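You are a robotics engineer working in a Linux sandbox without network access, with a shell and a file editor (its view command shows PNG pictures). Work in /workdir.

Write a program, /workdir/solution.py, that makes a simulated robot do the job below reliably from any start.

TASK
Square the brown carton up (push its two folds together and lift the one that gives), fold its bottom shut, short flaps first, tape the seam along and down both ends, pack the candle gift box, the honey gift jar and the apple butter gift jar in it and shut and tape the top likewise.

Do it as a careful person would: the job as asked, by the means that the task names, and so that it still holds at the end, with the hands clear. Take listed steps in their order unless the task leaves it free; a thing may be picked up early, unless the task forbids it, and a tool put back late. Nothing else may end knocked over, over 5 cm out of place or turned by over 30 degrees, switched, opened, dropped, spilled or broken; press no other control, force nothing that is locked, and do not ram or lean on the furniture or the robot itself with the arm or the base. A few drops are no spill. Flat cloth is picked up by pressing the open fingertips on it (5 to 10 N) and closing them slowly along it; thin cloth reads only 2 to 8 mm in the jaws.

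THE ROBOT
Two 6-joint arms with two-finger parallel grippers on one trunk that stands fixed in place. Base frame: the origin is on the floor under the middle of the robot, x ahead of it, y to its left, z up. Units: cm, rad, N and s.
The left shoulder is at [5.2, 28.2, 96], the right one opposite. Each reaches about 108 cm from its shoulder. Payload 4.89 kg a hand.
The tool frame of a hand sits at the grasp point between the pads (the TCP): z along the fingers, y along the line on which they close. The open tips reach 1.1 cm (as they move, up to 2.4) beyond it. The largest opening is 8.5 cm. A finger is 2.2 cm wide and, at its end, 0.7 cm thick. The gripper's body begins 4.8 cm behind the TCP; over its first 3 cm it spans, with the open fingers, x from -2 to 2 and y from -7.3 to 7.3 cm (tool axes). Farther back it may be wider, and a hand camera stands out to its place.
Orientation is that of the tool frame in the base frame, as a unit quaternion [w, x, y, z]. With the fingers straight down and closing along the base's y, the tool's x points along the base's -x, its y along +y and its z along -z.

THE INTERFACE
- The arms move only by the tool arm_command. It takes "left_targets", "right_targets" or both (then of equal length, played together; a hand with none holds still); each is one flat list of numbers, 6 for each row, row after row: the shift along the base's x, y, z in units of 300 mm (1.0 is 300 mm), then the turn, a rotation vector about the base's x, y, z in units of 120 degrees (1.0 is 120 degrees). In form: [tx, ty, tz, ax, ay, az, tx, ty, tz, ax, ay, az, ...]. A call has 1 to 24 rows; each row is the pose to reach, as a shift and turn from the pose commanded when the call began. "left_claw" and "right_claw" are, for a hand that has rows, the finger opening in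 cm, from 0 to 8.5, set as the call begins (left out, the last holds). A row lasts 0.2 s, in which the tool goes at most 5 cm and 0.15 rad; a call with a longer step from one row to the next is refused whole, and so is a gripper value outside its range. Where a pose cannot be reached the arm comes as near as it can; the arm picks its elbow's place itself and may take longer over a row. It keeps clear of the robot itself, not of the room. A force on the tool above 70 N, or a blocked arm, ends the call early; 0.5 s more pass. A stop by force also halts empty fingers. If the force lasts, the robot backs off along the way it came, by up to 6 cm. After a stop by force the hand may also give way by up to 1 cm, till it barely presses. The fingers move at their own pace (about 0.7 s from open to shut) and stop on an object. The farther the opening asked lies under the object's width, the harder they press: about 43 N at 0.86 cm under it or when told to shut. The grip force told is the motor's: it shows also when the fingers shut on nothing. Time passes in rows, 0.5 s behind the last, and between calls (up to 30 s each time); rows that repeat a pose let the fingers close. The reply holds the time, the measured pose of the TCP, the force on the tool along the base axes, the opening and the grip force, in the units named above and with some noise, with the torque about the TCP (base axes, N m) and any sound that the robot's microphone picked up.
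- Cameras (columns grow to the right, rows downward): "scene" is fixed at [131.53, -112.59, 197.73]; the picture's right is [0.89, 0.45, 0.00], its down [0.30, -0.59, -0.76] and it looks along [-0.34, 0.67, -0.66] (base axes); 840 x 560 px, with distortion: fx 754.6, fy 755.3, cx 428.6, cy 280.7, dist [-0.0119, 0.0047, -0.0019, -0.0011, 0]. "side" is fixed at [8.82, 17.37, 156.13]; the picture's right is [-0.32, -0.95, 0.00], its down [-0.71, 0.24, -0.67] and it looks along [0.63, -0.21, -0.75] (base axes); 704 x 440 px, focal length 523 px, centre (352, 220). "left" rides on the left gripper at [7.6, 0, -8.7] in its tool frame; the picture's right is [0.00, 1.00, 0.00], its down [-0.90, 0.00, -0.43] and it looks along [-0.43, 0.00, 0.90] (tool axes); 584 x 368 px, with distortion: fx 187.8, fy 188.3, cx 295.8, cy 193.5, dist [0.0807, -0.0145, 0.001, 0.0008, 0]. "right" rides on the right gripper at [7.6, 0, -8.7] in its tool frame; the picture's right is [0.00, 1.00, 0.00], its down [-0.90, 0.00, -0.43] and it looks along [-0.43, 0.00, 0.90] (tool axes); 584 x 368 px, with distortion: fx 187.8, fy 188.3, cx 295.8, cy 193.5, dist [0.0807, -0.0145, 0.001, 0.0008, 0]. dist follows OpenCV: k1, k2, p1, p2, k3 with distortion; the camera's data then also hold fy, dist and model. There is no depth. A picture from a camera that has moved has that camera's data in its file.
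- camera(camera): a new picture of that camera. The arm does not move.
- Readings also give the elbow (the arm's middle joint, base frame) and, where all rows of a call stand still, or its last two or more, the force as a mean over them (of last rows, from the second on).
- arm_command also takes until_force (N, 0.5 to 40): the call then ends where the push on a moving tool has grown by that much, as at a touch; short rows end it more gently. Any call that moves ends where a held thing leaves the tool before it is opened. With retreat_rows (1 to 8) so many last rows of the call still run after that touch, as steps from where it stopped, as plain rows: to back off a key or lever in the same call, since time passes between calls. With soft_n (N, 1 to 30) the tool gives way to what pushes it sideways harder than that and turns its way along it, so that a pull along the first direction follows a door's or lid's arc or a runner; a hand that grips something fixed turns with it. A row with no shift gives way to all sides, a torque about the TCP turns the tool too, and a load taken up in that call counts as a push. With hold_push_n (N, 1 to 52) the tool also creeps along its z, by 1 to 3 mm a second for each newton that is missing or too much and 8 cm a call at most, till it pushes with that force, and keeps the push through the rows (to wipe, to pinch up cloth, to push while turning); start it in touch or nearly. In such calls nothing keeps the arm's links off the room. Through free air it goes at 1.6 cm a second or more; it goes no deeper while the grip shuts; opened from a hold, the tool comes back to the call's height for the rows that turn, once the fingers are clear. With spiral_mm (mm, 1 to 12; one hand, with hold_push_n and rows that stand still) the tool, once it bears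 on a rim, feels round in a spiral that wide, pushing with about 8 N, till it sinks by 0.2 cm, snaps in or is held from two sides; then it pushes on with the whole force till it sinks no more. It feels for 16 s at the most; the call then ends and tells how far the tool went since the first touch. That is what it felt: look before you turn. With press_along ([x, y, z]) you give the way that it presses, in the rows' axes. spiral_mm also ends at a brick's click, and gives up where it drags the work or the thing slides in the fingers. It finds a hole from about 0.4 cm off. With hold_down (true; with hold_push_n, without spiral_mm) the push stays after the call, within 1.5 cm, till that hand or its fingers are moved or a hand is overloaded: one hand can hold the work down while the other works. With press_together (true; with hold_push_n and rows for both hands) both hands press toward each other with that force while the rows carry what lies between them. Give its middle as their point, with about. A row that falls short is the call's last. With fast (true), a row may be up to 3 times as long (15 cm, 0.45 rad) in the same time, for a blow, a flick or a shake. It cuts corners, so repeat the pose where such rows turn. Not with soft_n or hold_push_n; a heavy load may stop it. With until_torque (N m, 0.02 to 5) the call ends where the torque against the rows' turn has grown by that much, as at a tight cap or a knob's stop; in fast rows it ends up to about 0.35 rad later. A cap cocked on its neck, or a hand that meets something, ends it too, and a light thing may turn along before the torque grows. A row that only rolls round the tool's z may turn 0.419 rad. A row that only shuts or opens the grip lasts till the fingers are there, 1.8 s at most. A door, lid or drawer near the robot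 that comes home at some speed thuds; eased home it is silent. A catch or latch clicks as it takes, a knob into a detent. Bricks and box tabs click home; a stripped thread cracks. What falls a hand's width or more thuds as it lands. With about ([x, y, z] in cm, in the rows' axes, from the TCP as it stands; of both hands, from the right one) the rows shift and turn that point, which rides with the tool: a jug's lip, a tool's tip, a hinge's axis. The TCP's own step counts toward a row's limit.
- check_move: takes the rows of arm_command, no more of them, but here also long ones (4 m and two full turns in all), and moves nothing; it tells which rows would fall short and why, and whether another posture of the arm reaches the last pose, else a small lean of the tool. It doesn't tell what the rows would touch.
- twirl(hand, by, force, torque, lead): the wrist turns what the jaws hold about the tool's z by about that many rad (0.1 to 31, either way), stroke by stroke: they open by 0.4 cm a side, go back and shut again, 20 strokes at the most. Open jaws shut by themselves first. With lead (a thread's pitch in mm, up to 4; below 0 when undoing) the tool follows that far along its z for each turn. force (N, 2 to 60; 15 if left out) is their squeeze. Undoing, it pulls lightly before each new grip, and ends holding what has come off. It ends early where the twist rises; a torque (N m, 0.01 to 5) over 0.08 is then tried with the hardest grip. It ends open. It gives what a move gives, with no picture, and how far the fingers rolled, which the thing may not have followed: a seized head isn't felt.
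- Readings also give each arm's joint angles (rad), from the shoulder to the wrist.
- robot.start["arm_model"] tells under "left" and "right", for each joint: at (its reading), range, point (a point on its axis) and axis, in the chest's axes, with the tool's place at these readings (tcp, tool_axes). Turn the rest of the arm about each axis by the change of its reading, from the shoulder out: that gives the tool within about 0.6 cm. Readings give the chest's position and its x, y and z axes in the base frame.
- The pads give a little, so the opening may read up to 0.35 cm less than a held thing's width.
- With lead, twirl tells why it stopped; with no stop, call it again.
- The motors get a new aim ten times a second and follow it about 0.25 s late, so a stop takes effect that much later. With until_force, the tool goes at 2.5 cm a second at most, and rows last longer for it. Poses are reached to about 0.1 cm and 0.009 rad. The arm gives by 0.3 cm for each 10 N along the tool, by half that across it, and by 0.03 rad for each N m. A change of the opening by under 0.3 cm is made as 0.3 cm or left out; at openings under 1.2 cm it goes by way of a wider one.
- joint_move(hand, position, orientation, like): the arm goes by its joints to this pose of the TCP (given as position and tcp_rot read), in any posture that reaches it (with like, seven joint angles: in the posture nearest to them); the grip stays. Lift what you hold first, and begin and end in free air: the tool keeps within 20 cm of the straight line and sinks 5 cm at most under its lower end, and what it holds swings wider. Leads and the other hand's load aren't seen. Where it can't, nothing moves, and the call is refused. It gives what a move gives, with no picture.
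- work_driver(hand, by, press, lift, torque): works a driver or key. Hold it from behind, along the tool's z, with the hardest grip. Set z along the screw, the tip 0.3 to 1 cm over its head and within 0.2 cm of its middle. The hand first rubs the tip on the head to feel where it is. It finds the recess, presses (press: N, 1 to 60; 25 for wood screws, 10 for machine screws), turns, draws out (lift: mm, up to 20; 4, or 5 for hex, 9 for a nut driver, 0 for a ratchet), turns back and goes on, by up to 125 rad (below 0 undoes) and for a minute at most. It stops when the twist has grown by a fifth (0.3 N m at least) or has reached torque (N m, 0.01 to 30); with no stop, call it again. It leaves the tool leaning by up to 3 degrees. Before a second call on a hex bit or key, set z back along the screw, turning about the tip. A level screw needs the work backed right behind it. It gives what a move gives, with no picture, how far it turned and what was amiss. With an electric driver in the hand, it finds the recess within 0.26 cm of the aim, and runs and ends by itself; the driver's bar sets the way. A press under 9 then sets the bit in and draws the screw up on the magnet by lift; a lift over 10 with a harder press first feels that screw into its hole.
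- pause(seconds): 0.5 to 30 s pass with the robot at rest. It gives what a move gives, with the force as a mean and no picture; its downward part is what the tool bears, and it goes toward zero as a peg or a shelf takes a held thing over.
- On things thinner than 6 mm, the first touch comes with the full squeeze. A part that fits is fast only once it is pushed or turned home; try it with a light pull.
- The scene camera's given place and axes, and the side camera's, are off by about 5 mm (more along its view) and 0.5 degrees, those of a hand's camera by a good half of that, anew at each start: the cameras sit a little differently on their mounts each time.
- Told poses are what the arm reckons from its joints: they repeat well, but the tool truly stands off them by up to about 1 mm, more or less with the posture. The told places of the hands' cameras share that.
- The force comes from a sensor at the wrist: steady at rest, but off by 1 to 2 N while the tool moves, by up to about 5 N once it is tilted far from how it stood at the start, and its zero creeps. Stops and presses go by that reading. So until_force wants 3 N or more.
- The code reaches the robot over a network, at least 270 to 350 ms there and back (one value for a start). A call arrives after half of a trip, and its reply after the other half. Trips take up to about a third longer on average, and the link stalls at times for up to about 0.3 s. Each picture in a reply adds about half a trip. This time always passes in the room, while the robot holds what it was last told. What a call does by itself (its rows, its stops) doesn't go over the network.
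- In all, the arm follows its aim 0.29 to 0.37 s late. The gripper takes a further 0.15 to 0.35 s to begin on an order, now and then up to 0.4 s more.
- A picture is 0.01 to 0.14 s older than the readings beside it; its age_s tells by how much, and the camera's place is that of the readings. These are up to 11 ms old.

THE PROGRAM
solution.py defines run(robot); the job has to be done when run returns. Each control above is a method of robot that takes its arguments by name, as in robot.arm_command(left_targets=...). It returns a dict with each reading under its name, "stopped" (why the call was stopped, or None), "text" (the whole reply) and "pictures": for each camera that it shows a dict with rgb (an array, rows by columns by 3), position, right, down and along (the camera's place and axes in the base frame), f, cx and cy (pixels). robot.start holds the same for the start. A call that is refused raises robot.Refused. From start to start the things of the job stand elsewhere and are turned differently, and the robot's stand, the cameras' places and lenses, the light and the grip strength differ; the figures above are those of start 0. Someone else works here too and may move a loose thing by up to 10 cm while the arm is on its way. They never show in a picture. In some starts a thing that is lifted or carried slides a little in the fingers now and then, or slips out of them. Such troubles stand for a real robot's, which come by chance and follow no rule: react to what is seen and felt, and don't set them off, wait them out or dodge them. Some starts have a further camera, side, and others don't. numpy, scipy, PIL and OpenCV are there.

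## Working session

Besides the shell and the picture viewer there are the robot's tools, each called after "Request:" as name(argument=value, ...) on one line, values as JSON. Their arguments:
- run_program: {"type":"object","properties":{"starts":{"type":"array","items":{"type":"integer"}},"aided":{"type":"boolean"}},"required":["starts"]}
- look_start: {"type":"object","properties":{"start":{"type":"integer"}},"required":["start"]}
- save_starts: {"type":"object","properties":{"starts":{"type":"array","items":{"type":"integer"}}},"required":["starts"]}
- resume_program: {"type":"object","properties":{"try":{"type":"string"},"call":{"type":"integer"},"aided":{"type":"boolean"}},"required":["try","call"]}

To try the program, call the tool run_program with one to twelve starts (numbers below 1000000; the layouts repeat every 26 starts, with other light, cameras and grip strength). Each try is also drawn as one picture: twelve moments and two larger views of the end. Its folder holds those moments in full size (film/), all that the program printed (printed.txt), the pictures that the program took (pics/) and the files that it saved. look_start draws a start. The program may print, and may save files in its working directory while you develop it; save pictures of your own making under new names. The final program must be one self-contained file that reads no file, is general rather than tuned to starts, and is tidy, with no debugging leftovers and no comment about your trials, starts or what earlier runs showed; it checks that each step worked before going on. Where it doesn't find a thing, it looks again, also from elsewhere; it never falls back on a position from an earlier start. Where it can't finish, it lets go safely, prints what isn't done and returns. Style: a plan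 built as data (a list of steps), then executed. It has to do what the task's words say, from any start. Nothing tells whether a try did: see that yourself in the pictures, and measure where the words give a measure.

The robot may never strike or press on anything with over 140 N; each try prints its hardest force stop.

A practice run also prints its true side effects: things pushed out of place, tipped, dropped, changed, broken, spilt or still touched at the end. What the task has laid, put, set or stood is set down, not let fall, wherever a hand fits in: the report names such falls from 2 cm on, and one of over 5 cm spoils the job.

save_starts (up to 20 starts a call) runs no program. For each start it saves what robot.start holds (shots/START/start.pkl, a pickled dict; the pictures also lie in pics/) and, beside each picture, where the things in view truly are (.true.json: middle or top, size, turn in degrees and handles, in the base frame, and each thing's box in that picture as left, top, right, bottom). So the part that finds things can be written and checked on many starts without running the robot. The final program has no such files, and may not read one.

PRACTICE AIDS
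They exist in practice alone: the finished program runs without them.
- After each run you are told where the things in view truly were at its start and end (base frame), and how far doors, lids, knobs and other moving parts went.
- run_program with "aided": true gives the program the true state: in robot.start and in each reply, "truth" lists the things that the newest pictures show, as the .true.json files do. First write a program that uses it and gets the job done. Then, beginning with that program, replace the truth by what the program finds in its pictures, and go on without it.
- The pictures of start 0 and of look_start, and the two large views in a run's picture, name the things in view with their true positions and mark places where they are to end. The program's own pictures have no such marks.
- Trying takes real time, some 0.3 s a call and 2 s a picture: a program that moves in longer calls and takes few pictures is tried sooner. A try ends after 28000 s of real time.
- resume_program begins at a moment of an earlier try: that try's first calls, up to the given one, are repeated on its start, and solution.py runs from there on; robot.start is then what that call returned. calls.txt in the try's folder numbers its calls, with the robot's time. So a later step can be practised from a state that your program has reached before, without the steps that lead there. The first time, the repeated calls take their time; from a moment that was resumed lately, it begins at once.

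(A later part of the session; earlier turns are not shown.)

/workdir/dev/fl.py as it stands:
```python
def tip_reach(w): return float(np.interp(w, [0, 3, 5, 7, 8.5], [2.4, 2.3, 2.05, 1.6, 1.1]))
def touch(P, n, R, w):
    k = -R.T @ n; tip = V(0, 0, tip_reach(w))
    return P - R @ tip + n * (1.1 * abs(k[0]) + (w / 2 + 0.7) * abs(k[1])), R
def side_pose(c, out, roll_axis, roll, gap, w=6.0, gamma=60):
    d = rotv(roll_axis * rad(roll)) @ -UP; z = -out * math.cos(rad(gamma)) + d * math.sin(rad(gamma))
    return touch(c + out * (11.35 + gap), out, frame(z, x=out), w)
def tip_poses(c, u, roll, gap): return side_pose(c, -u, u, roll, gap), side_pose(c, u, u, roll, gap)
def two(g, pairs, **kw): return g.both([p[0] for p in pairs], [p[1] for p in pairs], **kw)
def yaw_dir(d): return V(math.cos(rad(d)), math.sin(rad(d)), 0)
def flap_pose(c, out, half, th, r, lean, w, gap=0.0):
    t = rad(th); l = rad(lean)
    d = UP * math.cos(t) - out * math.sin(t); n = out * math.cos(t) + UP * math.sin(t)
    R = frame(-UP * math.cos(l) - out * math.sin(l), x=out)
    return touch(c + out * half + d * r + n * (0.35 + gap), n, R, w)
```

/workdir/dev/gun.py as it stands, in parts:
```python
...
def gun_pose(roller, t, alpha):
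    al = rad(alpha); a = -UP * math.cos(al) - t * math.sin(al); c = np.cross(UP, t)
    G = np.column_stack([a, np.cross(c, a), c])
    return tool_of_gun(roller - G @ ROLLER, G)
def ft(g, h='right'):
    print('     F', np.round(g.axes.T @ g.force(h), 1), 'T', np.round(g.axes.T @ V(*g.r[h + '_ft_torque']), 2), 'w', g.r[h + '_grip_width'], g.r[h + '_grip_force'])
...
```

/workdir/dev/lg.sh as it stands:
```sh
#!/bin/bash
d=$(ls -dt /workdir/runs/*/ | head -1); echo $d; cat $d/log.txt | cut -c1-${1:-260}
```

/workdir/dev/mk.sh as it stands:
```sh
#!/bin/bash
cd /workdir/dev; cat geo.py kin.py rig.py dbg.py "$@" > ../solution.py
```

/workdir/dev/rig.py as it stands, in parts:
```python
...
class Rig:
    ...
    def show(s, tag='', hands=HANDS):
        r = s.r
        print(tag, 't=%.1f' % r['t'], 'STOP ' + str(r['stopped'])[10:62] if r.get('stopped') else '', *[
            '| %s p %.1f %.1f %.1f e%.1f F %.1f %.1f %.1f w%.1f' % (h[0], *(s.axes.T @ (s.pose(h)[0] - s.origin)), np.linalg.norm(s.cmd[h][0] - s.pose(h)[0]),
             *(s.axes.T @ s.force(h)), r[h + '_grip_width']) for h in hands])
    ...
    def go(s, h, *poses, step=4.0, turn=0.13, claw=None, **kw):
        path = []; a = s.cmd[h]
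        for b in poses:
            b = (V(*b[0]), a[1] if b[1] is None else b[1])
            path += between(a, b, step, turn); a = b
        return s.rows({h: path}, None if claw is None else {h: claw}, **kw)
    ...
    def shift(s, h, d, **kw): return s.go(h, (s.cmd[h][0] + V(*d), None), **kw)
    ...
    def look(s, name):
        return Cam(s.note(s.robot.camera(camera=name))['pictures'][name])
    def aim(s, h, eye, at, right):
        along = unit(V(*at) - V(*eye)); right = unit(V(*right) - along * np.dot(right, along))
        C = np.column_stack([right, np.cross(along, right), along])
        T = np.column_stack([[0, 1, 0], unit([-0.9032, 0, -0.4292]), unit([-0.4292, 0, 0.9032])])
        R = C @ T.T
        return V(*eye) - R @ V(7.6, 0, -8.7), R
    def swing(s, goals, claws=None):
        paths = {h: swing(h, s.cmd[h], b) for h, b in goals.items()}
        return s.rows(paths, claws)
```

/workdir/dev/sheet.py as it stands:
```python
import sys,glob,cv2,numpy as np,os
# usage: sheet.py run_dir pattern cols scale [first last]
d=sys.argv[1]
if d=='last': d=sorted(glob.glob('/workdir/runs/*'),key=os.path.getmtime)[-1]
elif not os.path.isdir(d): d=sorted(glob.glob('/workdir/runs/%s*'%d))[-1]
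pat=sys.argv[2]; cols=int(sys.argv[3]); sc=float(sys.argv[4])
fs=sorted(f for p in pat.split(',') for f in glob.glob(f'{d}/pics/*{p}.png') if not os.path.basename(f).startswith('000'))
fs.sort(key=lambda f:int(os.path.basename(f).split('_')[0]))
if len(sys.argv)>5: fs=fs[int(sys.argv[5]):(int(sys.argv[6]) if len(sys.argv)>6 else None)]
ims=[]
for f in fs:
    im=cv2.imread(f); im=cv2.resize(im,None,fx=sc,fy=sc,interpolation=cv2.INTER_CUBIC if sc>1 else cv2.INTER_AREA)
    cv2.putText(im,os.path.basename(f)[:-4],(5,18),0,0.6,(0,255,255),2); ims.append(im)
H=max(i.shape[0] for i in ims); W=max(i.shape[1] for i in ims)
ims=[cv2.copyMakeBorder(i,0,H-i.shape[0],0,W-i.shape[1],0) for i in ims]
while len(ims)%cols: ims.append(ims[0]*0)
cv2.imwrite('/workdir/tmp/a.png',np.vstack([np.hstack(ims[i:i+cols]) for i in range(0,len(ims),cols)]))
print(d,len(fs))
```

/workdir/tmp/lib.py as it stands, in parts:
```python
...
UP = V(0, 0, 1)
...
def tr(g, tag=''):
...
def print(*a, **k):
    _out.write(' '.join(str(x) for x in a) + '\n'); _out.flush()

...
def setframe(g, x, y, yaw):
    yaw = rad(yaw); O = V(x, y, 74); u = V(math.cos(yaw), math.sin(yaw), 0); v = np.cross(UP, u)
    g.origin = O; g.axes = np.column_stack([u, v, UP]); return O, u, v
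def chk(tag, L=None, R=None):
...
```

```bash
cd /workdir; ls runs/028_start18 runs/028_start18/pics; tail -25 runs/028_start18/calls.txt | cut -c1-200; cat runs/028_start18/log.txt | cut -c1-220; cat runs/028_start18/printed.txt | head; python3 dev/sheet.py 028 scene,side,right 2 1.0
```

```text
runs/028_start18:
calls.txt
film
film.png
log.txt
pics
printed.txt
solution.py

runs/028_start18/pics:
175_side.json
175_side.png
176_right.json
176_right.png
184_scene.json
184_scene.png
185_side.json
185_side.png
186_right.json
186_right.png
116 327.9 s arm_command
117 330.3 s arm_command
118 334.9 s arm_command
119 336.4 s arm_command
120 339.0 s arm_command
121 342.4 s arm_command
122 345.4 s arm_command
123 347.7 s arm_command
124 350.5 s arm_command
125 353.2 s arm_command
126 356.1 s arm_command
127 358.4 s arm_command
128 360.4 s arm_command
129 362.2 s arm_command
130 362.6 s camera
131 363.1 s camera
132 364.9 s arm_command
133 366.5 s arm_command
134 368.1 s arm_command
135 369.8 s arm_command
136 371.2 s arm_command
137 374.2 s arm_command
138 374.5 s camera
139 375.1 s camera
140 375.5 s camera
 t=336.4  | l p -5.3 7.4 22.5 e0.1 F 0.0 1.7 -3.5 w0.0 | r p 6.0 -0.5 39.9 e0.5 F 2.2 -0.3 4.1 w2.2
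 t=339.0  | l p -5.4 7.5 20.8 e0.7 F -1.9 0.1 14.0 w0.0 | r p 5.9 -0.5 39.9 e0.5 F 2.3 0.2 3.3 w2.2
   !! ['heard: rip, rip']
-4 t=342.4  | l p -5.3 7.5 20.8 e0.7 F -1.0 0.9 13.5 w0.0 | r p -8.0 -0.5 39.8 e0.5 F 3.2 -0.6 5.4 w2.2
     F [ 3.2 -0.6  5.4] T [ 0.1  -0.13  0.29] w 2.2 34.9
   !! ['heard: rip, rip']
-10 t=345.4  | l p -5.4 7.5 20.8 e0.7 F -1.2 1.1 13.5 w0.0 | r p -19.0 -0.5 38.0 e0.4 F 3.1 -1.0 3.1 w2.2
     F [ 3.1 -1.   3.1] T [ 0.11 -0.26  0.36] w 2.2 34.7
90 t=347.7  | l p -5.3 7.5 20.8 e0.7 F -1.8 1.2 14.2 w0.0 | r p -20.4 -0.5 37.7 e0.2 F 2.0 -1.0 -3.8 w2.2
     F [ 2.  -1.  -3.8] T [0.15 0.52 0.36] w 2.2 35.1
120 t=350.5  | l p -5.3 7.5 20.8 e0.7 F -1.5 1.1 14.0 w0.0 | r p -22.4 -0.5 37.0 e0.3 F 2.3 -1.2 -3.7 w2.2
     F [ 2.3 -1.2 -3.7] T [0.15 0.56 0.4 ] w 2.2 35.0
150 t=353.2  | l p -5.3 7.5 20.8 e0.7 F -1.3 1.0 13.7 w0.0 | r p -24.2 -0.5 35.7 e0.2 F 2.2 -1.7 -3.8 w2.2
     F [ 2.2 -1.7 -3.8] T [0.14 0.57 0.44] w 2.2 35.3
180 t=356.1  | l p -5.3 7.5 20.8 e0.7 F -1.5 1.3 13.8 w0.0 | r p -25.7 -0.5 34.1 e0.2 F 1.7 -1.7 -3.8 w2.2
     F [ 1.7 -1.7 -3.8] T [0.15 0.53 0.4 ] w 2.2 34.2
1.5 t=358.4  | l p -5.3 7.5 20.8 e0.7 F -1.5 1.7 13.9 w0.0 | r p -27.2 -0.4 31.2 e0.2 F 1.7 -1.7 -3.2 w2.2
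     F [ 1.7 -1.7 -3.2] T [0.08 0.62 0.46] w 2.2 34.6
4 t=360.4  | l p -5.3 7.5 20.8 e0.7 F -1.4 1.6 13.9 w0.0 | r p -27.3 -0.5 28.7 e0.3 F 2.2 -1.7 -3.6 w2.2
     F [ 2.2 -1.7 -3.6] T [0.09 0.58 0.47] w 2.2 35.1
6 t=362.2  | l p -5.3 7.5 20.8 e0.7 F -1.0 1.4 13.8 w0.0 | r p -27.2 -0.4 26.7 e0.2 F 1.9 -1.7 -3.4 w2.2
     F [ 1.9 -1.7 -3.4] T [0.09 0.58 0.44] w 2.2 35.2
   T  wall 89.9 bot 90 90 90 90 top -0 -0? 1 2 c [64.6, -7.2, 87.1] -44.0 90 
50 t=364.9  | l p -5.3 7.5 20.8 e0.7 F -1.5 1.6 13.8 w0.0 | r p -25.7 -0.5 28.1 e0.2 F 1.9 -1.7 -4.4 w2.2
     F [ 1.9 -1.7 -4.4] T [0.19 0.49 0.39] w 2.2 34.8
45 t=366.5  | l p -5.3 7.5 20.8 e0.7 F -1.6 1.5 13.9 w0.0 | r p -24.5 -0.5 29.2 e0.2 F 1.6 -1.5 -4.3 w2.2
     F [ 1.6 -1.5 -4.3] T [0.19 0.48 0.34] w 2.2 34.8
40 t=368.1  | l p -5.3 7.5 20.8 e0.7 F -1.4 1.4 13.7 w0.0 | r p -23.2 -0.5 30.2 e0.3 F 1.5 -1.0 -4.0 w2.2
     F [ 1.5 -1.  -4. ] T [0.12 0.49 0.27] w 2.2 34.5
35 t=369.8  | l p -5.3 7.5 20.8 e0.7 F -1.0 1.5 13.8 w0.0 | r p -21.8 -0.4 31.0 e0.2 F 1.1 -0.9 -4.5 w2.2
     F [ 1.1 -0.9 -4.5] T [0.13 0.44 0.22] w 2.2 34.6
30 t=371.2  | l p -5.3 7.5 20.8 e0.7 F -1.4 2.0 13.7 w0.0 | r p -20.5 -0.5 31.8 e0.4 F -1.9 -1.0 -2.9 w2.2
     F [-1.9 -1.  -2.9] T [0.18 0.68 0.25] w 2.2 34.8
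 t=374.2  | l p -5.3 7.6 20.8 e0.7 F -1.1 1.3 13.8 w0.0 | r p -25.4 -0.4 31.8 e0.2 F 2.5 -1.5 -4.0 w2.2
     F [ 2.5 -1.5 -4. ] T [0.18 0.55 0.4 ] w 2.2 35.0
   T  wall 89.9 bot 90 90 90 90 top -0 -0? 1 2 c [64.6, -7.2, 87.1] -44.0 90 
/workdir/runs/028_start18 5
```

View /workdir/tmp/a.png

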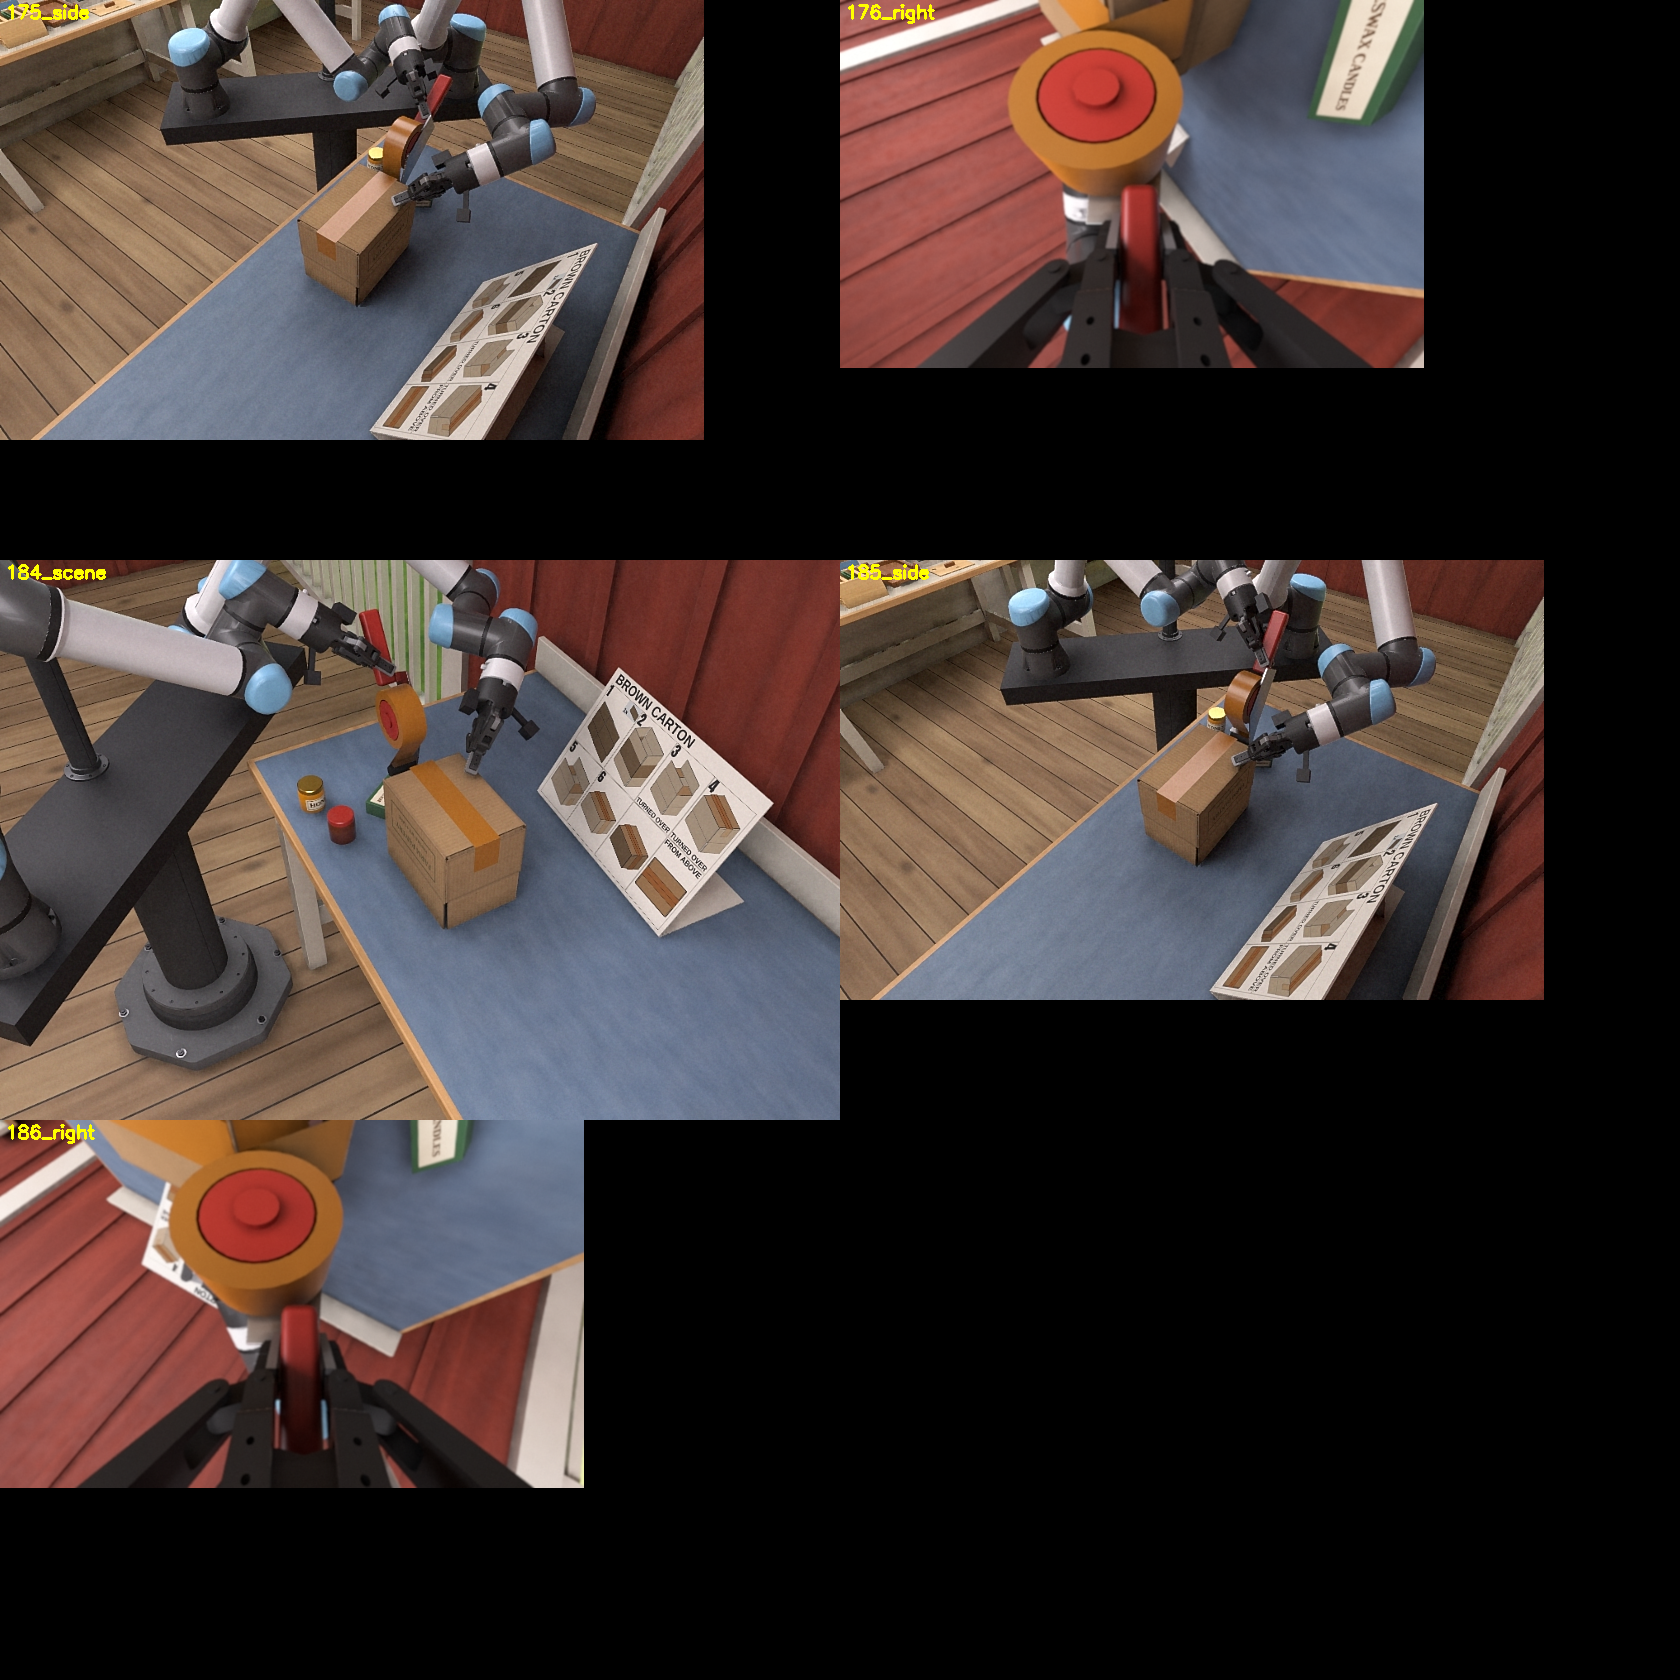

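```bash
cd /workdir; python3 -c "
import cv2,numpy as np
a=cv2.imread('runs/028_start18/pics/186_right.png')[:150,40:420]; b=cv2.imread('runs/028_start18/pics/176_right.png')[:150,100:480]
c=cv2.imread('runs/028_start18/pics/184_scene.png')[100:300,330:520]
d=cv2.imread('runs/028_start18/pics/185_side.png')[90:250,290:480]
r=lambda i,s:cv2.resize(i,None,fx=s,fy=s,interpolation=cv2.INTER_CUBIC)
top=np.hstack([r(a,2),r(b,2)]); c=r(c,4); d=r(d,4); d=cv2.copyMakeBorder(d,0,c.shape[0]-d.shape[0],0,0,0)
cv2.imwrite('tmp/a.png',np.vstack([top,np.hstack([c,d])]))"
```

```text
(no output)
```

View /workdir/tmp/a.png

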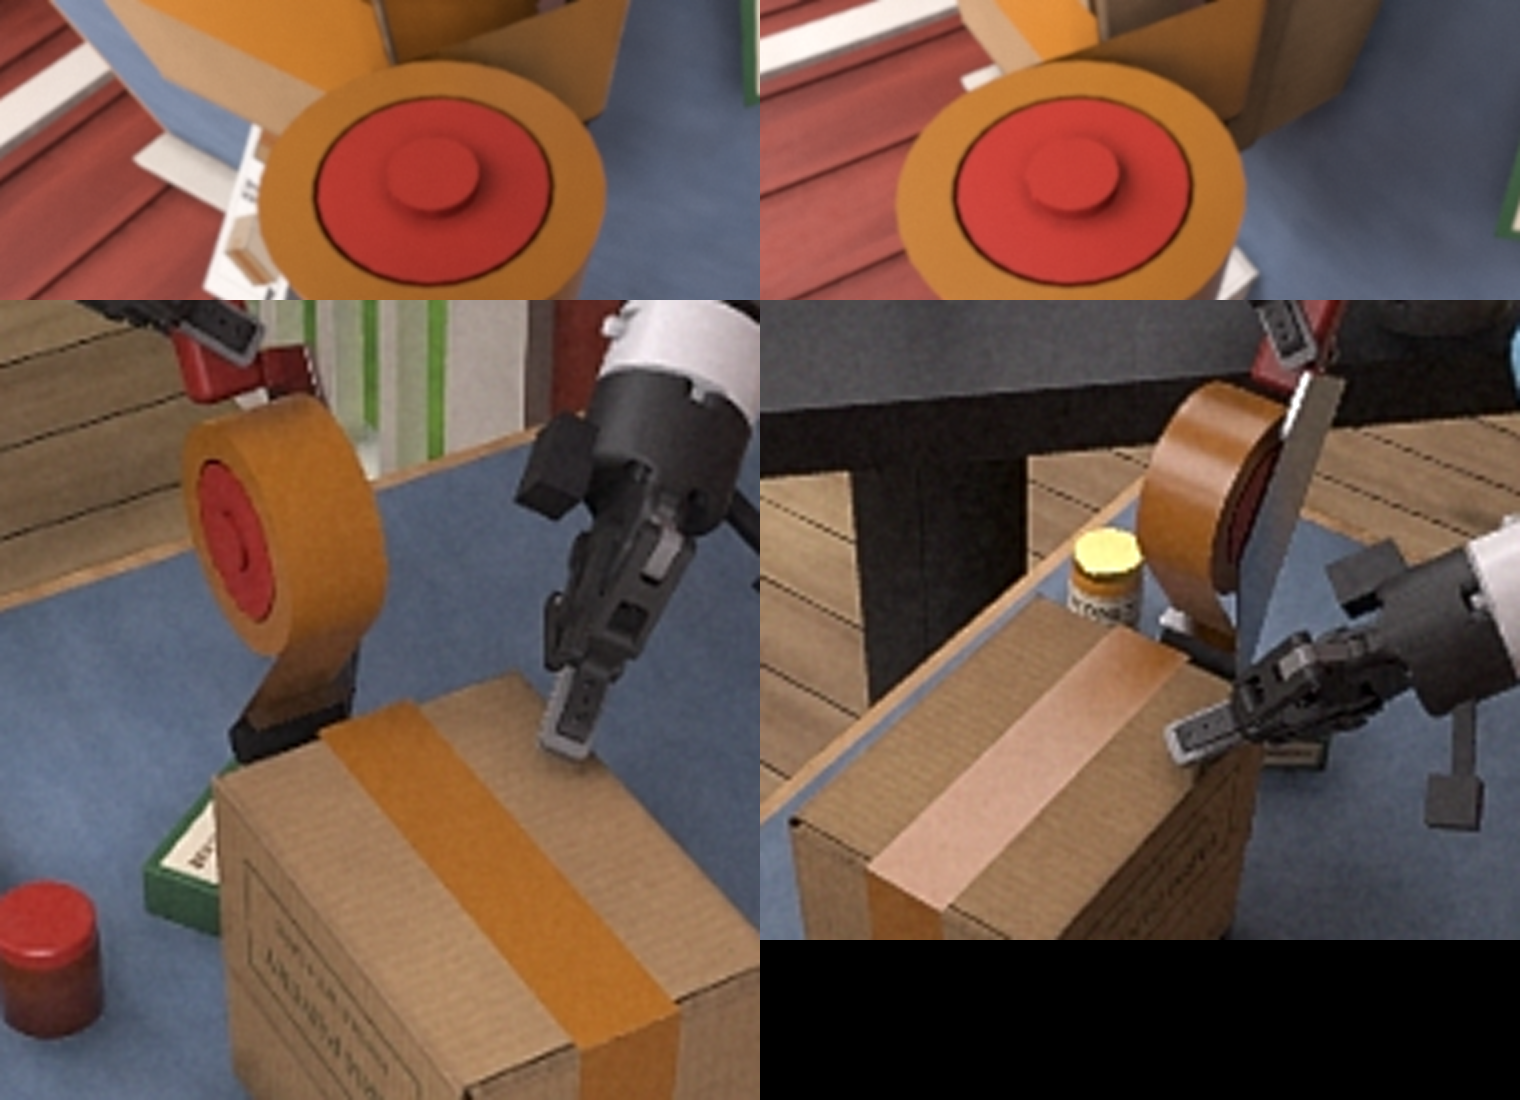

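```bash
cd /workdir/dev; cat > e12.py <<'EOF'
def run(robot):
    g = Rig(robot); O, u, v = setframe(g, 69.9, -1.8, -44)
    top = 18.85; r = 1.25
    def at(x, z, al=0): return gun_pose(O + u * x + UP * z, -u, al)
    g.cmd['right'] = at(-4, top + r - 0.55, 20)
    for x, z in ((-9, -0.55), (-10.5, -0.4), (-11.5, -0.1), (-13, 0.2), (-15, 0.2), (-18, 0.2)):
        g.go('right', at(x, top + r + z, 20), step=0.6); g.show(x); ft(g)
        if x < -12: g.look('scene')
    g.look('right')
    for al in (10, 0, -10, -20):
        g.go('right', at(-18, top + r + 0.2, al), step=0.8); g.show(al); ft(g)
    g.look('scene')
    for z in (-1, -2, -3, -4):
        g.go('right', at(-18, top + r + z, -20), step=0.5); g.show(z); ft(g)
        g.look('scene')
EOF
./mk.sh st.py gun.py fl.py e12.py
```

```text
(no output)
```

Request:
resume_program(try="028_start18", call=121, aided=true)

```text
start 18: the program ran to its end; ended at 372 s after 23 calls; force stops 0; side effects: gift carton back bottom is still touched; gift gun is still touched; picture: runs/029_start18/film.png
truly, at the start (base frame, cm): brown carton middle [72.0, -9.8, 74.2], turned -39.0 degrees; candle gift box middle [52.3, 15.0, 75.6], turned 80.0 degrees; brown carton inside top [68.8, -13.6, 81.8], turned -39.0 degrees; honey gift jar middle [37.5, 8.6, 77.0], turned 74.0 degrees; apple butter gift jar middle [46.7, 2.0, 77.0], turned -151.0 degrees; brown carton left bottom flap middle [63.6, -14.5, 74.8], turned to 0.0 degrees (shut 90.0, open 0.0); brown carton front bottom flap middle [66.0, -17.0, 74.2], turned to 0.0 degrees (shut 90.0, open 0.0); brown carton left top flap middle [75.0, -0.6, 74.8], turned to 0.0 degrees (shut 90.0, open 0.0); brown carton back bottom flap middle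 [77.6, -26.5, 75.1], turned to 0.0 degrees (shut 90.0, open 0.0); brown carton front top flap middle [77.9, -2.5, 74.2], turned to 0.0 degrees (shut 90.0, open 0.0); brown carton left wall middle [69.3, -7.5, 74.8], turned to 2.0 degrees (shut 90.0, open 0.0); brown carton right bottom flap middle [80.6, -28.5, 74.4], turned to -0.0 degrees (shut 90.0, open 0.0); leaflet middle [102.3, 16.4, 87.3], turned -49.0 degrees
truly, at the end (base frame, cm): brown carton middle [64.5, -7.2, 87.1], turned -44.0 degrees; candle gift box middle [52.3, 15.0, 75.6], turned 80.0 degrees; brown carton inside top [69.9, -1.7, 92.1], turned -44.0 degrees; honey gift jar middle [37.5, 8.6, 77.0], turned 74.0 degrees; apple butter gift jar middle [46.7, 2.0, 77.0], turned -151.0 degrees; brown carton back bottom flap middle [72.6, 1.0, 92.7], turned to 90.3 degrees (shut 90.0, open 0.0); brown carton left bottom flap middle [64.6, 3.4, 92.3], turned to 90.0 degrees (shut 90.0, open 0.0); red tape gun middle [63.4, 4.3, 102.3], turned 137.0 degrees; brown carton back wall middle [75.3, 3.8, 87.1], turned to 90.1 degrees (shut 90.0, open 0.0); brown carton left wall middle [61.9, 6.1, 87.1], turned to 89.9 degrees (shut 90.0, open 0.0); brown carton front bottom flap middle [67.2, -4.5, 92.7], turned to 90.3 degrees (shut 90.0, open 0.0); brown carton right bottom flap middle [75.2, -6.9, 92.3], turned to 90.0 degrees (shut 90.0, open 0.0); brown carton back top flap middle [75.2, 3.7, 77.8], turned to 1.4 degrees (shut 90.0, open 0.0); brown carton left top flap middle [61.9, 6.1, 78.1], turned to -0.0 degrees (shut 90.0, open 0.0); brown carton right wall middle [77.9, -9.5, 87.1], turned to 89.9 degrees (shut 90.0, open 0.0); brown carton front top flap middle [64.6, -7.2, 77.8], turned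 to 0.8 degrees (shut 90.0, open 0.0)
truly, parts that move: brown carton left bottom flap turns from 90 (shut) to 0 (open) degrees: 0 at the start, 0 to 90 on the way, 90 at the end; brown carton front bottom flap turns from 90 (shut) to 0 (open) degrees: 0 at the start, 0 to 90.3 on the way, 90.3 at the end; brown carton left top flap turns from 90 (shut) to 0 (open) degrees: 0 at the start, 0 to 0 on the way, -0 at the end; brown carton back bottom flap turns from 90 (shut) to 0 (open) degrees: 0 at the start, 0 to 90.3 on the way, 90.3 at the end; brown carton front top flap turns from 90 (shut) to 0 (open) degrees: 0 at the start, 0 to 1.2 on the way, 0.8 at the end; brown carton left wall turns from 90 (shut) to 0 (open) degrees: 2 at the start, 2 to 89.9 on the way, 89.9 at the end; brown carton right bottom flap turns from 90 (shut) to 0 (open) degrees: -0 at the start, -0 to 90 on the way, 90 at the end; brown carton right wall turns from 90 (shut) to 0 (open) degrees: 89.9 at the start, 89.9 to 89.9 on the way, 89.9 at the end
```

```bash
cd /workdir; dev/lg.sh 170; cat > dev/crop.py <<'EOF'
import sys,glob,cv2,numpy as np,os
# usage: crop.py run pattern x0 x1 y0 y1 scale cols [first last]
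d=sys.argv[1]
if d=='last': d=sorted(glob.glob('/workdir/runs/*'),key=os.path.getmtime)[-1]
elif not os.path.isdir(d): d=sorted(glob.glob('/workdir/runs/%s*'%d))[-1]
pat=sys.argv[2]; x0,x1,y0,y1=map(int,sys.argv[3:7]); sc=float(sys.argv[7]); cols=int(sys.argv[8])
fs=sorted(f for p in pat.split(',') for f in glob.glob(f'{d}/pics/*{p}.png') if not os.path.basename(f).startswith('000'))
fs.sort(key=lambda f:int(os.path.basename(f).split('_')[0]))
if len(sys.argv)>9: fs=fs[int(sys.argv[9]):(int(sys.argv[10]) if len(sys.argv)>10 else None)]
ims=[]
for f in fs:
    im=cv2.imread(f)[y0:y1,x0:x1]; im=cv2.resize(im,None,fx=sc,fy=sc,interpolation=cv2.INTER_CUBIC if sc>1 else cv2.INTER_AREA)
    cv2.putText(im,os.path.basename(f)[:-4],(5,18),0,0.6,(0,255,255),2); ims.append(im)
while len(ims)%cols: ims.append(ims[0]*0)
cv2.imwrite('/workdir/tmp/a.png',np.vstack([np.hstack(ims[i:i+cols]) for i in range(0,len(ims),cols)]))
print(d,len(fs))
EOF
python3 dev/crop.py last scene 320 480 160 310 2.2 4
```

```text
/workdir/runs/029_start18/
   !! ['heard: rip, rip']
-9 t=345.2  | l p -5.4 7.5 20.8 e0.0 F -1.2 1.4 13.3 w0.0 | r p -13.1 -0.5 39.8 e0.6 F 2.9 -1.2 5.2 w2.2
     F [ 2.9 -1.2  5.2] T [ 0.13 -0.11  0.28] w 2.2 34.7
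-10.5 t=346.8  | l p -5.4 7.5 20.8 e0.0 F -0.8 1.6 13.5 w0.0 | r p -14.6 -0.5 39.8 e0.5 F -0.5 -0.5 2.1 w2.2
     F [-0.5 -0.5  2.1] T [0.14 0.54 0.24] w 2.2 34.8
-11.5 t=348.3  | l p -5.4 7.5 20.8 e0.0 F -1.3 1.3 13.6 w0.0 | r p -15.5 -0.5 39.8 e0.2 F 2.3 -0.6 -3.6 w2.2
     F [ 2.3 -0.6 -3.6] T [0.07 0.49 0.3 ] w 2.2 35.0
-13 t=349.9  | l p -5.4 7.5 20.8 e0.0 F -1.7 0.9 14.0 w0.0 | r p -17.0 -0.4 40.1 e0.2 F 2.0 -0.9 -4.6 w2.2
     F [ 2.  -0.9 -4.6] T [0.17 0.46 0.29] w 2.2 35.0
-15 t=352.2  | l p -5.4 7.5 20.8 e0.0 F -1.4 1.3 14.0 w0.0 | r p -19.1 -0.5 40.2 e0.3 F 1.9 -0.8 -4.1 w2.2
     F [ 1.9 -0.8 -4.1] T [0.14 0.45 0.29] w 2.2 34.7
-18 t=354.8  | l p -5.4 7.5 20.8 e0.0 F -1.4 1.3 14.0 w0.0 | r p -22.0 -0.5 40.1 e0.2 F 1.9 -0.7 -4.4 w2.2
     F [ 1.9 -0.7 -4.4] T [0.16 0.44 0.29] w 2.2 35.0
10 t=357.8  | l p -5.3 7.5 20.8 e0.0 F -1.3 1.5 13.8 w0.0 | r p -18.5 -0.5 40.5 e0.2 F 1.3 -0.1 -4.4 w2.2
     F [ 1.3 -0.1 -4.4] T [0.06 0.35 0.18] w 2.2 35.1
0 t=359.8  | l p -5.3 7.5 20.8 e0.0 F -1.9 1.5 14.3 w0.0 | r p -15.0 -0.5 40.3 e0.3 F 1.1 -0.2 -4.3 w2.2
     F [ 1.1 -0.2 -4.3] T [0.06 0.31 0.18] w 2.2 34.6
-10 t=361.7  | l p -5.3 7.5 20.8 e0.0 F -1.6 1.5 14.3 w0.0 | r p -11.6 -0.5 39.4 e0.2 F 1.5 0.2 -4.2 w2.2
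     F [ 1.5  0.2 -4.2] T [0.03 0.29 0.2 ] w 2.2 34.6
-20 t=363.7  | l p -5.3 7.5 20.8 e0.0 F -1.4 1.6 13.8 w0.0 | r p -8.4 -0.5 38.0 e0.2 F 1.5 -0.1 -3.9 w2.2
     F [ 1.5 -0.1 -3.9] T [0.01 0.22 0.23] w 2.2 34.7
-1 t=365.8  | l p -5.3 7.5 20.8 e0.0 F -1.0 1.5 13.8 w0.0 | r p -8.4 -0.4 36.8 e0.2 F 1.7 0.3 -3.9 w2.2
     F [ 1.7  0.3 -3.9] T [-0.    0.23  0.27] w 2.2 35.2
-2 t=367.7  | l p -5.3 7.5 20.8 e0.0 F -1.3 1.3 13.6 w0.0 | r p -8.4 -0.5 35.7 e0.2 F 1.9 0.0 -4.0 w2.2
     F [ 1.9  0.  -4. ] T [0.03 0.25 0.28] w 2.2 34.9
-3 t=369.6  | l p -5.3 7.5 20.8 e0.0 F -1.2 1.4 13.8 w0.0 | r p -8.4 -0.5 34.8 e0.2 F 1.8 0.5 -3.8 w2.2
     F [ 1.8  0.5 -3.8] T [-0.04  0.24  0.27] w 2.2 34.6
-4 t=371.4  | l p -5.3 7.5 20.8 e0.0 F -0.3 1.6 13.3 w0.0 | r p -8.4 -0.5 34.3 e0.6 F 1.2 1.6 6.6 w2.2
     F [1.2 1.6 6.6] T [-0.02  0.62  0.26] w 2.2 34.9
/workdir/runs/029_start18 8
```

View /workdir/tmp/a.png

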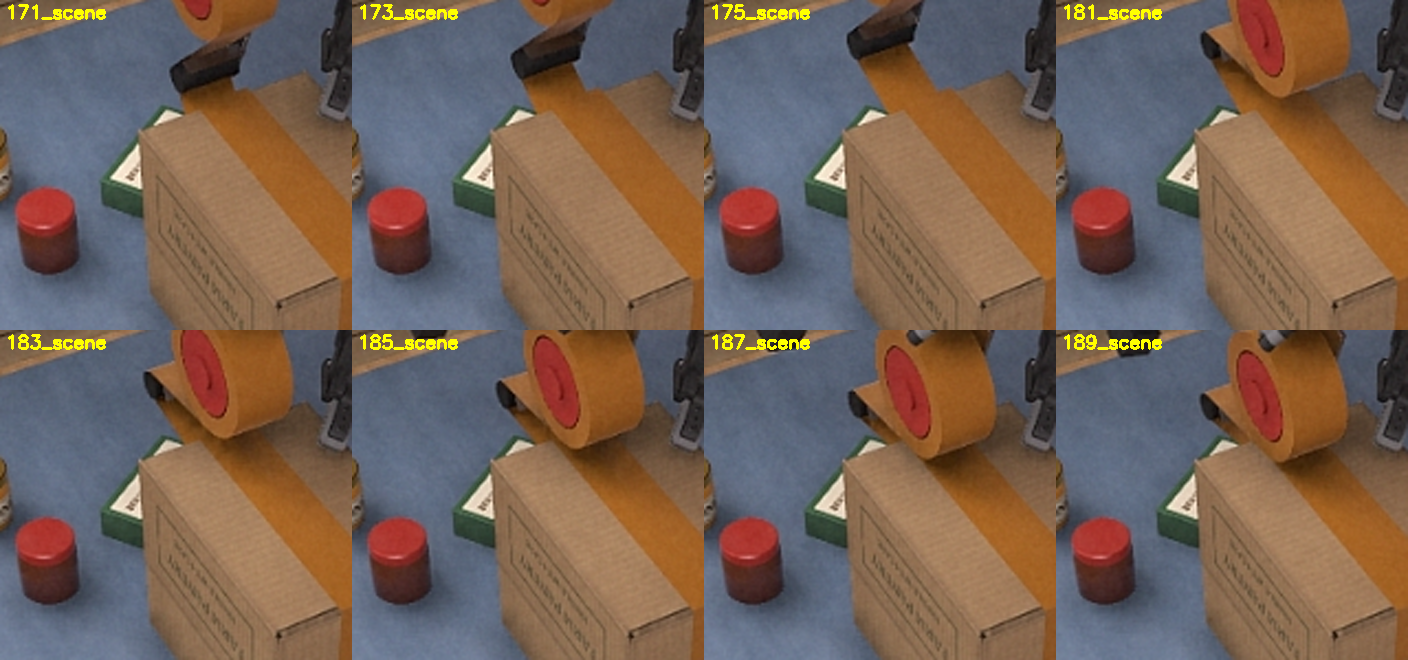

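```bash
cd /workdir/dev; cat > e13.py <<'EOF'
def inspect(g, O, u, v):
    g.shift('left', (0, 0, 4), step=1)
    g.shift('right', -u * 3 + UP * 10); g.shift('right', -v * 25 + u * 10)
    g.look('scene')
    P = g.aim('left', O - u * 27 + v * 6 + UP * 24, O - u * 11.35 + UP * 15, -v)
    chk('look', P, g.cmd['right'])
    g.go('left', (g.cmd['left'][0] + UP * 8 - u * 15, None)); g.swing({'left': P}); g.show(); g.look('left')
def run(robot):
    g = Rig(robot); O, u, v = setframe(g, 69.9, -1.8, -44)
    inspect(g, O, u, v)
EOF
./mk.sh st.py gun.py fl.py e13.py
```

```text
(no output)
```

Request:
resume_program(try="028_start18", call=137)

```text
start 18: the program ran to its end; ended at 389 s after 7 calls; force stops 0; side effects: gift gun is still touched; picture: runs/030_start18/film.png
truly, at the start (base frame, cm): brown carton middle [72.0, -9.8, 74.2], turned -39.0 degrees; candle gift box middle [52.3, 15.0, 75.6], turned 80.0 degrees; brown carton inside top [68.8, -13.6, 81.8], turned -39.0 degrees; honey gift jar middle [37.5, 8.6, 77.0], turned 74.0 degrees; apple butter gift jar middle [46.7, 2.0, 77.0], turned -151.0 degrees; brown carton left bottom flap middle [63.6, -14.5, 74.8], turned to 0.0 degrees (shut 90.0, open 0.0); brown carton front bottom flap middle [66.0, -17.0, 74.2], turned to 0.0 degrees (shut 90.0, open 0.0); brown carton left top flap middle [75.0, -0.6, 74.8], turned to 0.0 degrees (shut 90.0, open 0.0); brown carton back bottom flap middle [77.6, -26.5, 75.1], turned to 0.0 degrees (shut 90.0, open 0.0); brown carton front top flap middle [77.9, -2.5, 74.2], turned to 0.0 degrees (shut 90.0, open 0.0); brown carton left wall middle [69.3, -7.5, 74.8], turned to 2.0 degrees (shut 90.0, open 0.0); brown carton right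 bottom flap middle [80.6, -28.5, 74.4], turned to -0.0 degrees (shut 90.0, open 0.0); leaflet middle [102.3, 16.4, 87.3], turned -49.0 degrees
truly, at the end (base frame, cm): brown carton middle [64.5, -7.2, 87.1], turned -44.0 degrees; candle gift box middle [52.3, 15.0, 75.6], turned 80.0 degrees; brown carton inside top [69.9, -1.7, 92.1], turned -44.0 degrees; honey gift jar middle [37.5, 8.6, 77.0], turned 74.0 degrees; apple butter gift jar middle [46.7, 2.0, 77.0], turned -151.0 degrees; red tape gun middle [42.5, -10.0, 111.6], turned -45.0 degrees; brown carton left wall middle [61.9, 6.1, 87.1], turned to 89.9 degrees (shut 90.0, open 0.0); brown carton left bottom flap middle [64.6, 3.4, 92.3], turned to 90.0 degrees (shut 90.0, open 0.0); brown carton left top flap middle [61.9, 6.1, 78.2], turned to -0.0 degrees (shut 90.0, open 0.0); brown carton back bottom flap middle [72.6, 1.0, 92.7], turned to 90.3 degrees (shut 90.0, open 0.0); brown carton back wall middle [75.2, 3.8, 87.1], turned to 90.1 degrees (shut 90.0, open 0.0); brown carton front bottom flap middle [67.2, -4.5, 92.7], turned to 90.3 degrees (shut 90.0, open 0.0); brown carton back top flap middle [75.2, 3.7, 77.8], turned to 1.4 degrees (shut 90.0, open 0.0); brown carton front top flap middle [64.6, -7.2, 77.8], turned to 0.7 degrees (shut 90.0, open 0.0); brown carton right bottom flap middle [75.2, -6.9, 92.3], turned to 90.0 degrees (shut 90.0, open 0.0); brown carton right wall middle [77.9, -9.5, 87.1], turned to 89.9 degrees (shut 90.0, open 0.0)
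truly, parts that move: brown carton left bottom flap turns from 90 (shut) to 0 (open) degrees: 0 at the start, 0 to 90 on the way, 90 at the end; brown carton front bottom flap turns from 90 (shut) to 0 (open) degrees: 0 at the start, 0 to 90.3 on the way, 90.3 at the end; brown carton left top flap turns from 90 (shut) to 0 (open) degrees: 0 at the start, 0 to 0 on the way, -0 at the end; brown carton back bottom flap turns from 90 (shut) to 0 (open) degrees: 0 at the start, 0 to 90.3 on the way, 90.3 at the end; brown carton front top flap turns from 90 (shut) to 0 (open) degrees: 0 at the start, 0 to 1.2 on the way, 0.7 at the end; brown carton left wall turns from 90 (shut) to 0 (open) degrees: 2 at the start, 2 to 89.9 on the way, 89.9 at the end; brown carton right bottom flap turns from 90 (shut) to 0 (open) degrees: -0 at the start, -0 to 90 on the way, 90 at the end; brown carton right wall turns from 90 (shut) to 0 (open) degrees: 89.9 at the start, 89.9 to 89.9 on the way, 89.9 at the end
```

```bash
cd /workdir; dev/lg.sh 170; python3 dev/sheet.py last scene,left 2 1.0
```

```text
/workdir/runs/030_start18/
   !! ['heard: snap']
   chk look l q[-0.2  1.   2.1  4.5  0.4 -3.1] reach 42.3 low 1.5 r q[ 0.7 -0.3  2.3  2.8  1.8 -0.5] reach 46.5 low 35.8 gap 30.5
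   !! ['left hand out of reach, approached as far as the arm can: row 5 (row 5: joint 6 at its end (1 is at the shoulder); short by 2.1 cm and 0.017 rad)']
 t=388.0  | l p -19.3 2.5 16.0 e0.1 F 1.3 2.9 -4.1 w0.0 | r p -18.3 -25.4 41.7 e0.1 F 1.4 -0.9 -3.8 w2.2
/workdir/runs/030_start18 2
```

View /workdir/tmp/a.png

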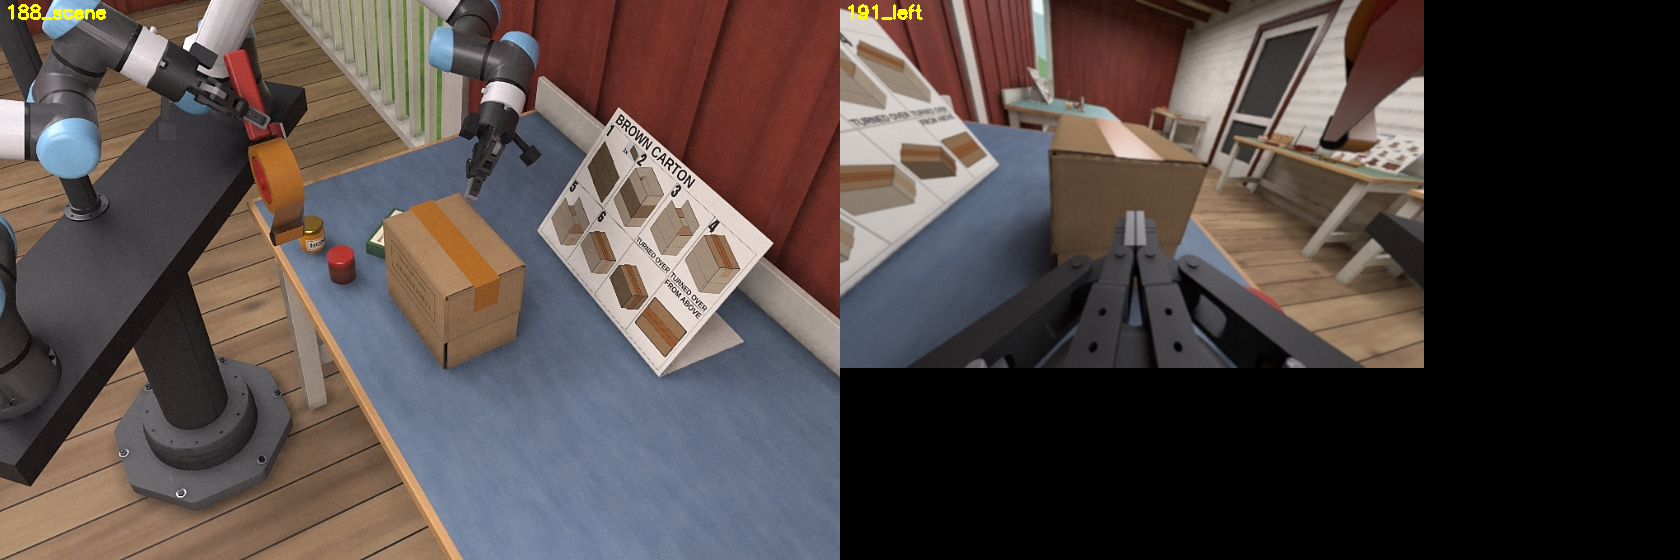

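```bash
cd /workdir/dev; cat > e14.py <<'EOF'
def run(robot):
    g = Rig(robot); O, u, v = setframe(g, 69.9, -1.8, -44)
    top = 18.85; r = 1.25
    def at(x, z, al=0): return gun_pose(O + u * x + UP * z, -u, al)
    g.cmd['right'] = at(-4, top + r - 0.55, 20)
    g.go('right', at(-9, top + r - 0.7, 45), step=1.0); g.show(); ft(g)
    for x, z, al in ((-10, 0.5, 45), (-10.7, 0.2, 47), (-11.3, -0.3, 49), (-11.6, -1.0, 51), (-11.6, -2, 53), (-11.6, -4, 56), (-11.6, -6, 56)):
        g.go('right', at(x, top + z, al), step=0.3); g.show((x, z))
    g.look('right'); tr(g)
    for al in (50, 45, 40, 35, 30):
        g.go('right', at(-11.8 - max(0, 45 - al) * 0.035, top - 6, al), step=0.8); g.show(al)
    for k in range(4):
        g.shift('right', -u * 0.5 - UP * 0.7, step=0.3); g.show()
    g.look('right')
    for k in range(6):
        g.shift('right', -u * 1.5, step=0.5); g.show()
    g.look('scene')
EOF
./mk.sh st.py gun.py fl.py e14.py
```

```text
(no output)
```

Request:
resume_program(try="028_start18", call=121)

```text
start 18: the program ran to its end; ended at 387 s after 26 calls; force stops 0; side effects: gift carton back bottom is still touched; gift gun is still touched; picture: runs/031_start18/film.png
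truly, at the start (base frame, cm): brown carton middle [72.0, -9.8, 74.2], turned -39.0 degrees; candle gift box middle [52.3, 15.0, 75.6], turned 80.0 degrees; brown carton inside top [68.8, -13.6, 81.8], turned -39.0 degrees; honey gift jar middle [37.5, 8.6, 77.0], turned 74.0 degrees; apple butter gift jar middle [46.7, 2.0, 77.0], turned -151.0 degrees; brown carton left bottom flap middle [63.6, -14.5, 74.8], turned to 0.0 degrees (shut 90.0, open 0.0); brown carton front bottom flap middle [66.0, -17.0, 74.2], turned to 0.0 degrees (shut 90.0, open 0.0); brown carton left top flap middle [75.0, -0.6, 74.8], turned to 0.0 degrees (shut 90.0, open 0.0); brown carton back bottom flap middle [77.6, -26.5, 75.1], turned to 0.0 degrees (shut 90.0, open 0.0); brown carton front top flap middle [77.9, -2.5, 74.2], turned to 0.0 degrees (shut 90.0, open 0.0); brown carton left wall middle [69.3, -7.5, 74.8], turned to 2.0 degrees (shut 90.0, open 0.0); brown carton right bottom flap middle [80.6, -28.5, 74.4], turned to -0.0 degrees (shut 90.0, open 0.0); leaflet middle [102.3, 16.4, 87.3], turned -49.0 degrees
truly, at the end (base frame, cm): brown carton middle [64.5, -7.2, 87.1], turned -44.0 degrees; candle gift box middle [52.3, 15.0, 75.6], turned 80.0 degrees; brown carton inside top [69.9, -1.7, 92.1], turned -44.0 degrees; honey gift jar middle [37.5, 8.6, 77.0], turned 74.0 degrees; apple butter gift jar middle [46.7, 2.0, 77.0], turned -151.0 degrees; brown carton back bottom flap middle [72.6, 1.0, 92.7], turned to 90.3 degrees (shut 90.0, open 0.0); brown carton left bottom flap middle [64.6, 3.4, 92.3], turned to 90.0 degrees (shut 90.0, open 0.0); brown carton back wall middle [75.3, 3.8, 87.1], turned to 90.2 degrees (shut 90.0, open 0.0); red tape gun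 middle [49.6, 14.5, 98.0], turned -83.0 degrees; brown carton left wall middle [61.9, 6.1, 87.1], turned to 89.8 degrees (shut 90.0, open 0.0); brown carton front bottom flap middle [67.2, -4.5, 92.7], turned to 90.3 degrees (shut 90.0, open 0.0); brown carton right bottom flap middle [75.2, -6.9, 92.3], turned to 90.0 degrees (shut 90.0, open 0.0); brown carton back top flap middle [75.2, 3.7, 77.8], turned to 1.4 degrees (shut 90.0, open 0.0); brown carton left top flap middle [61.9, 6.1, 78.2], turned to -0.0 degrees (shut 90.0, open 0.0); brown carton right wall middle [77.9, -9.5, 87.1], turned to 89.8 degrees (shut 90.0, open 0.0); brown carton front top flap middle [64.6, -7.2, 77.8], turned to 0.8 degrees (shut 90.0, open 0.0)
truly, parts that move: brown carton left bottom flap turns from 90 (shut) to 0 (open) degrees: 0 at the start, 0 to 90 on the way, 90 at the end; brown carton front bottom flap turns from 90 (shut) to 0 (open) degrees: 0 at the start, 0 to 90.3 on the way, 90.3 at the end; brown carton left top flap turns from 90 (shut) to 0 (open) degrees: 0 at the start, 0 to 0 on the way, -0 at the end; brown carton back bottom flap turns from 90 (shut) to 0 (open) degrees: 0 at the start, 0 to 90.3 on the way, 90.3 at the end; brown carton front top flap turns from 90 (shut) to 0 (open) degrees: 0 at the start, 0 to 1.5 on the way, 0.8 at the end; brown carton left wall turns from 90 (shut) to 0 (open) degrees: 2 at the start, 2 to 89.9 on the way, 89.8 at the end; brown carton right bottom flap turns from 90 (shut) to 0 (open) degrees: -0 at the start, -0 to 90 on the way, 90 at the end; brown carton right wall turns from 90 (shut) to 0 (open) degrees: 89.9 at the start, 89.8 to 89.9 on the way, 89.8 at the end
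```

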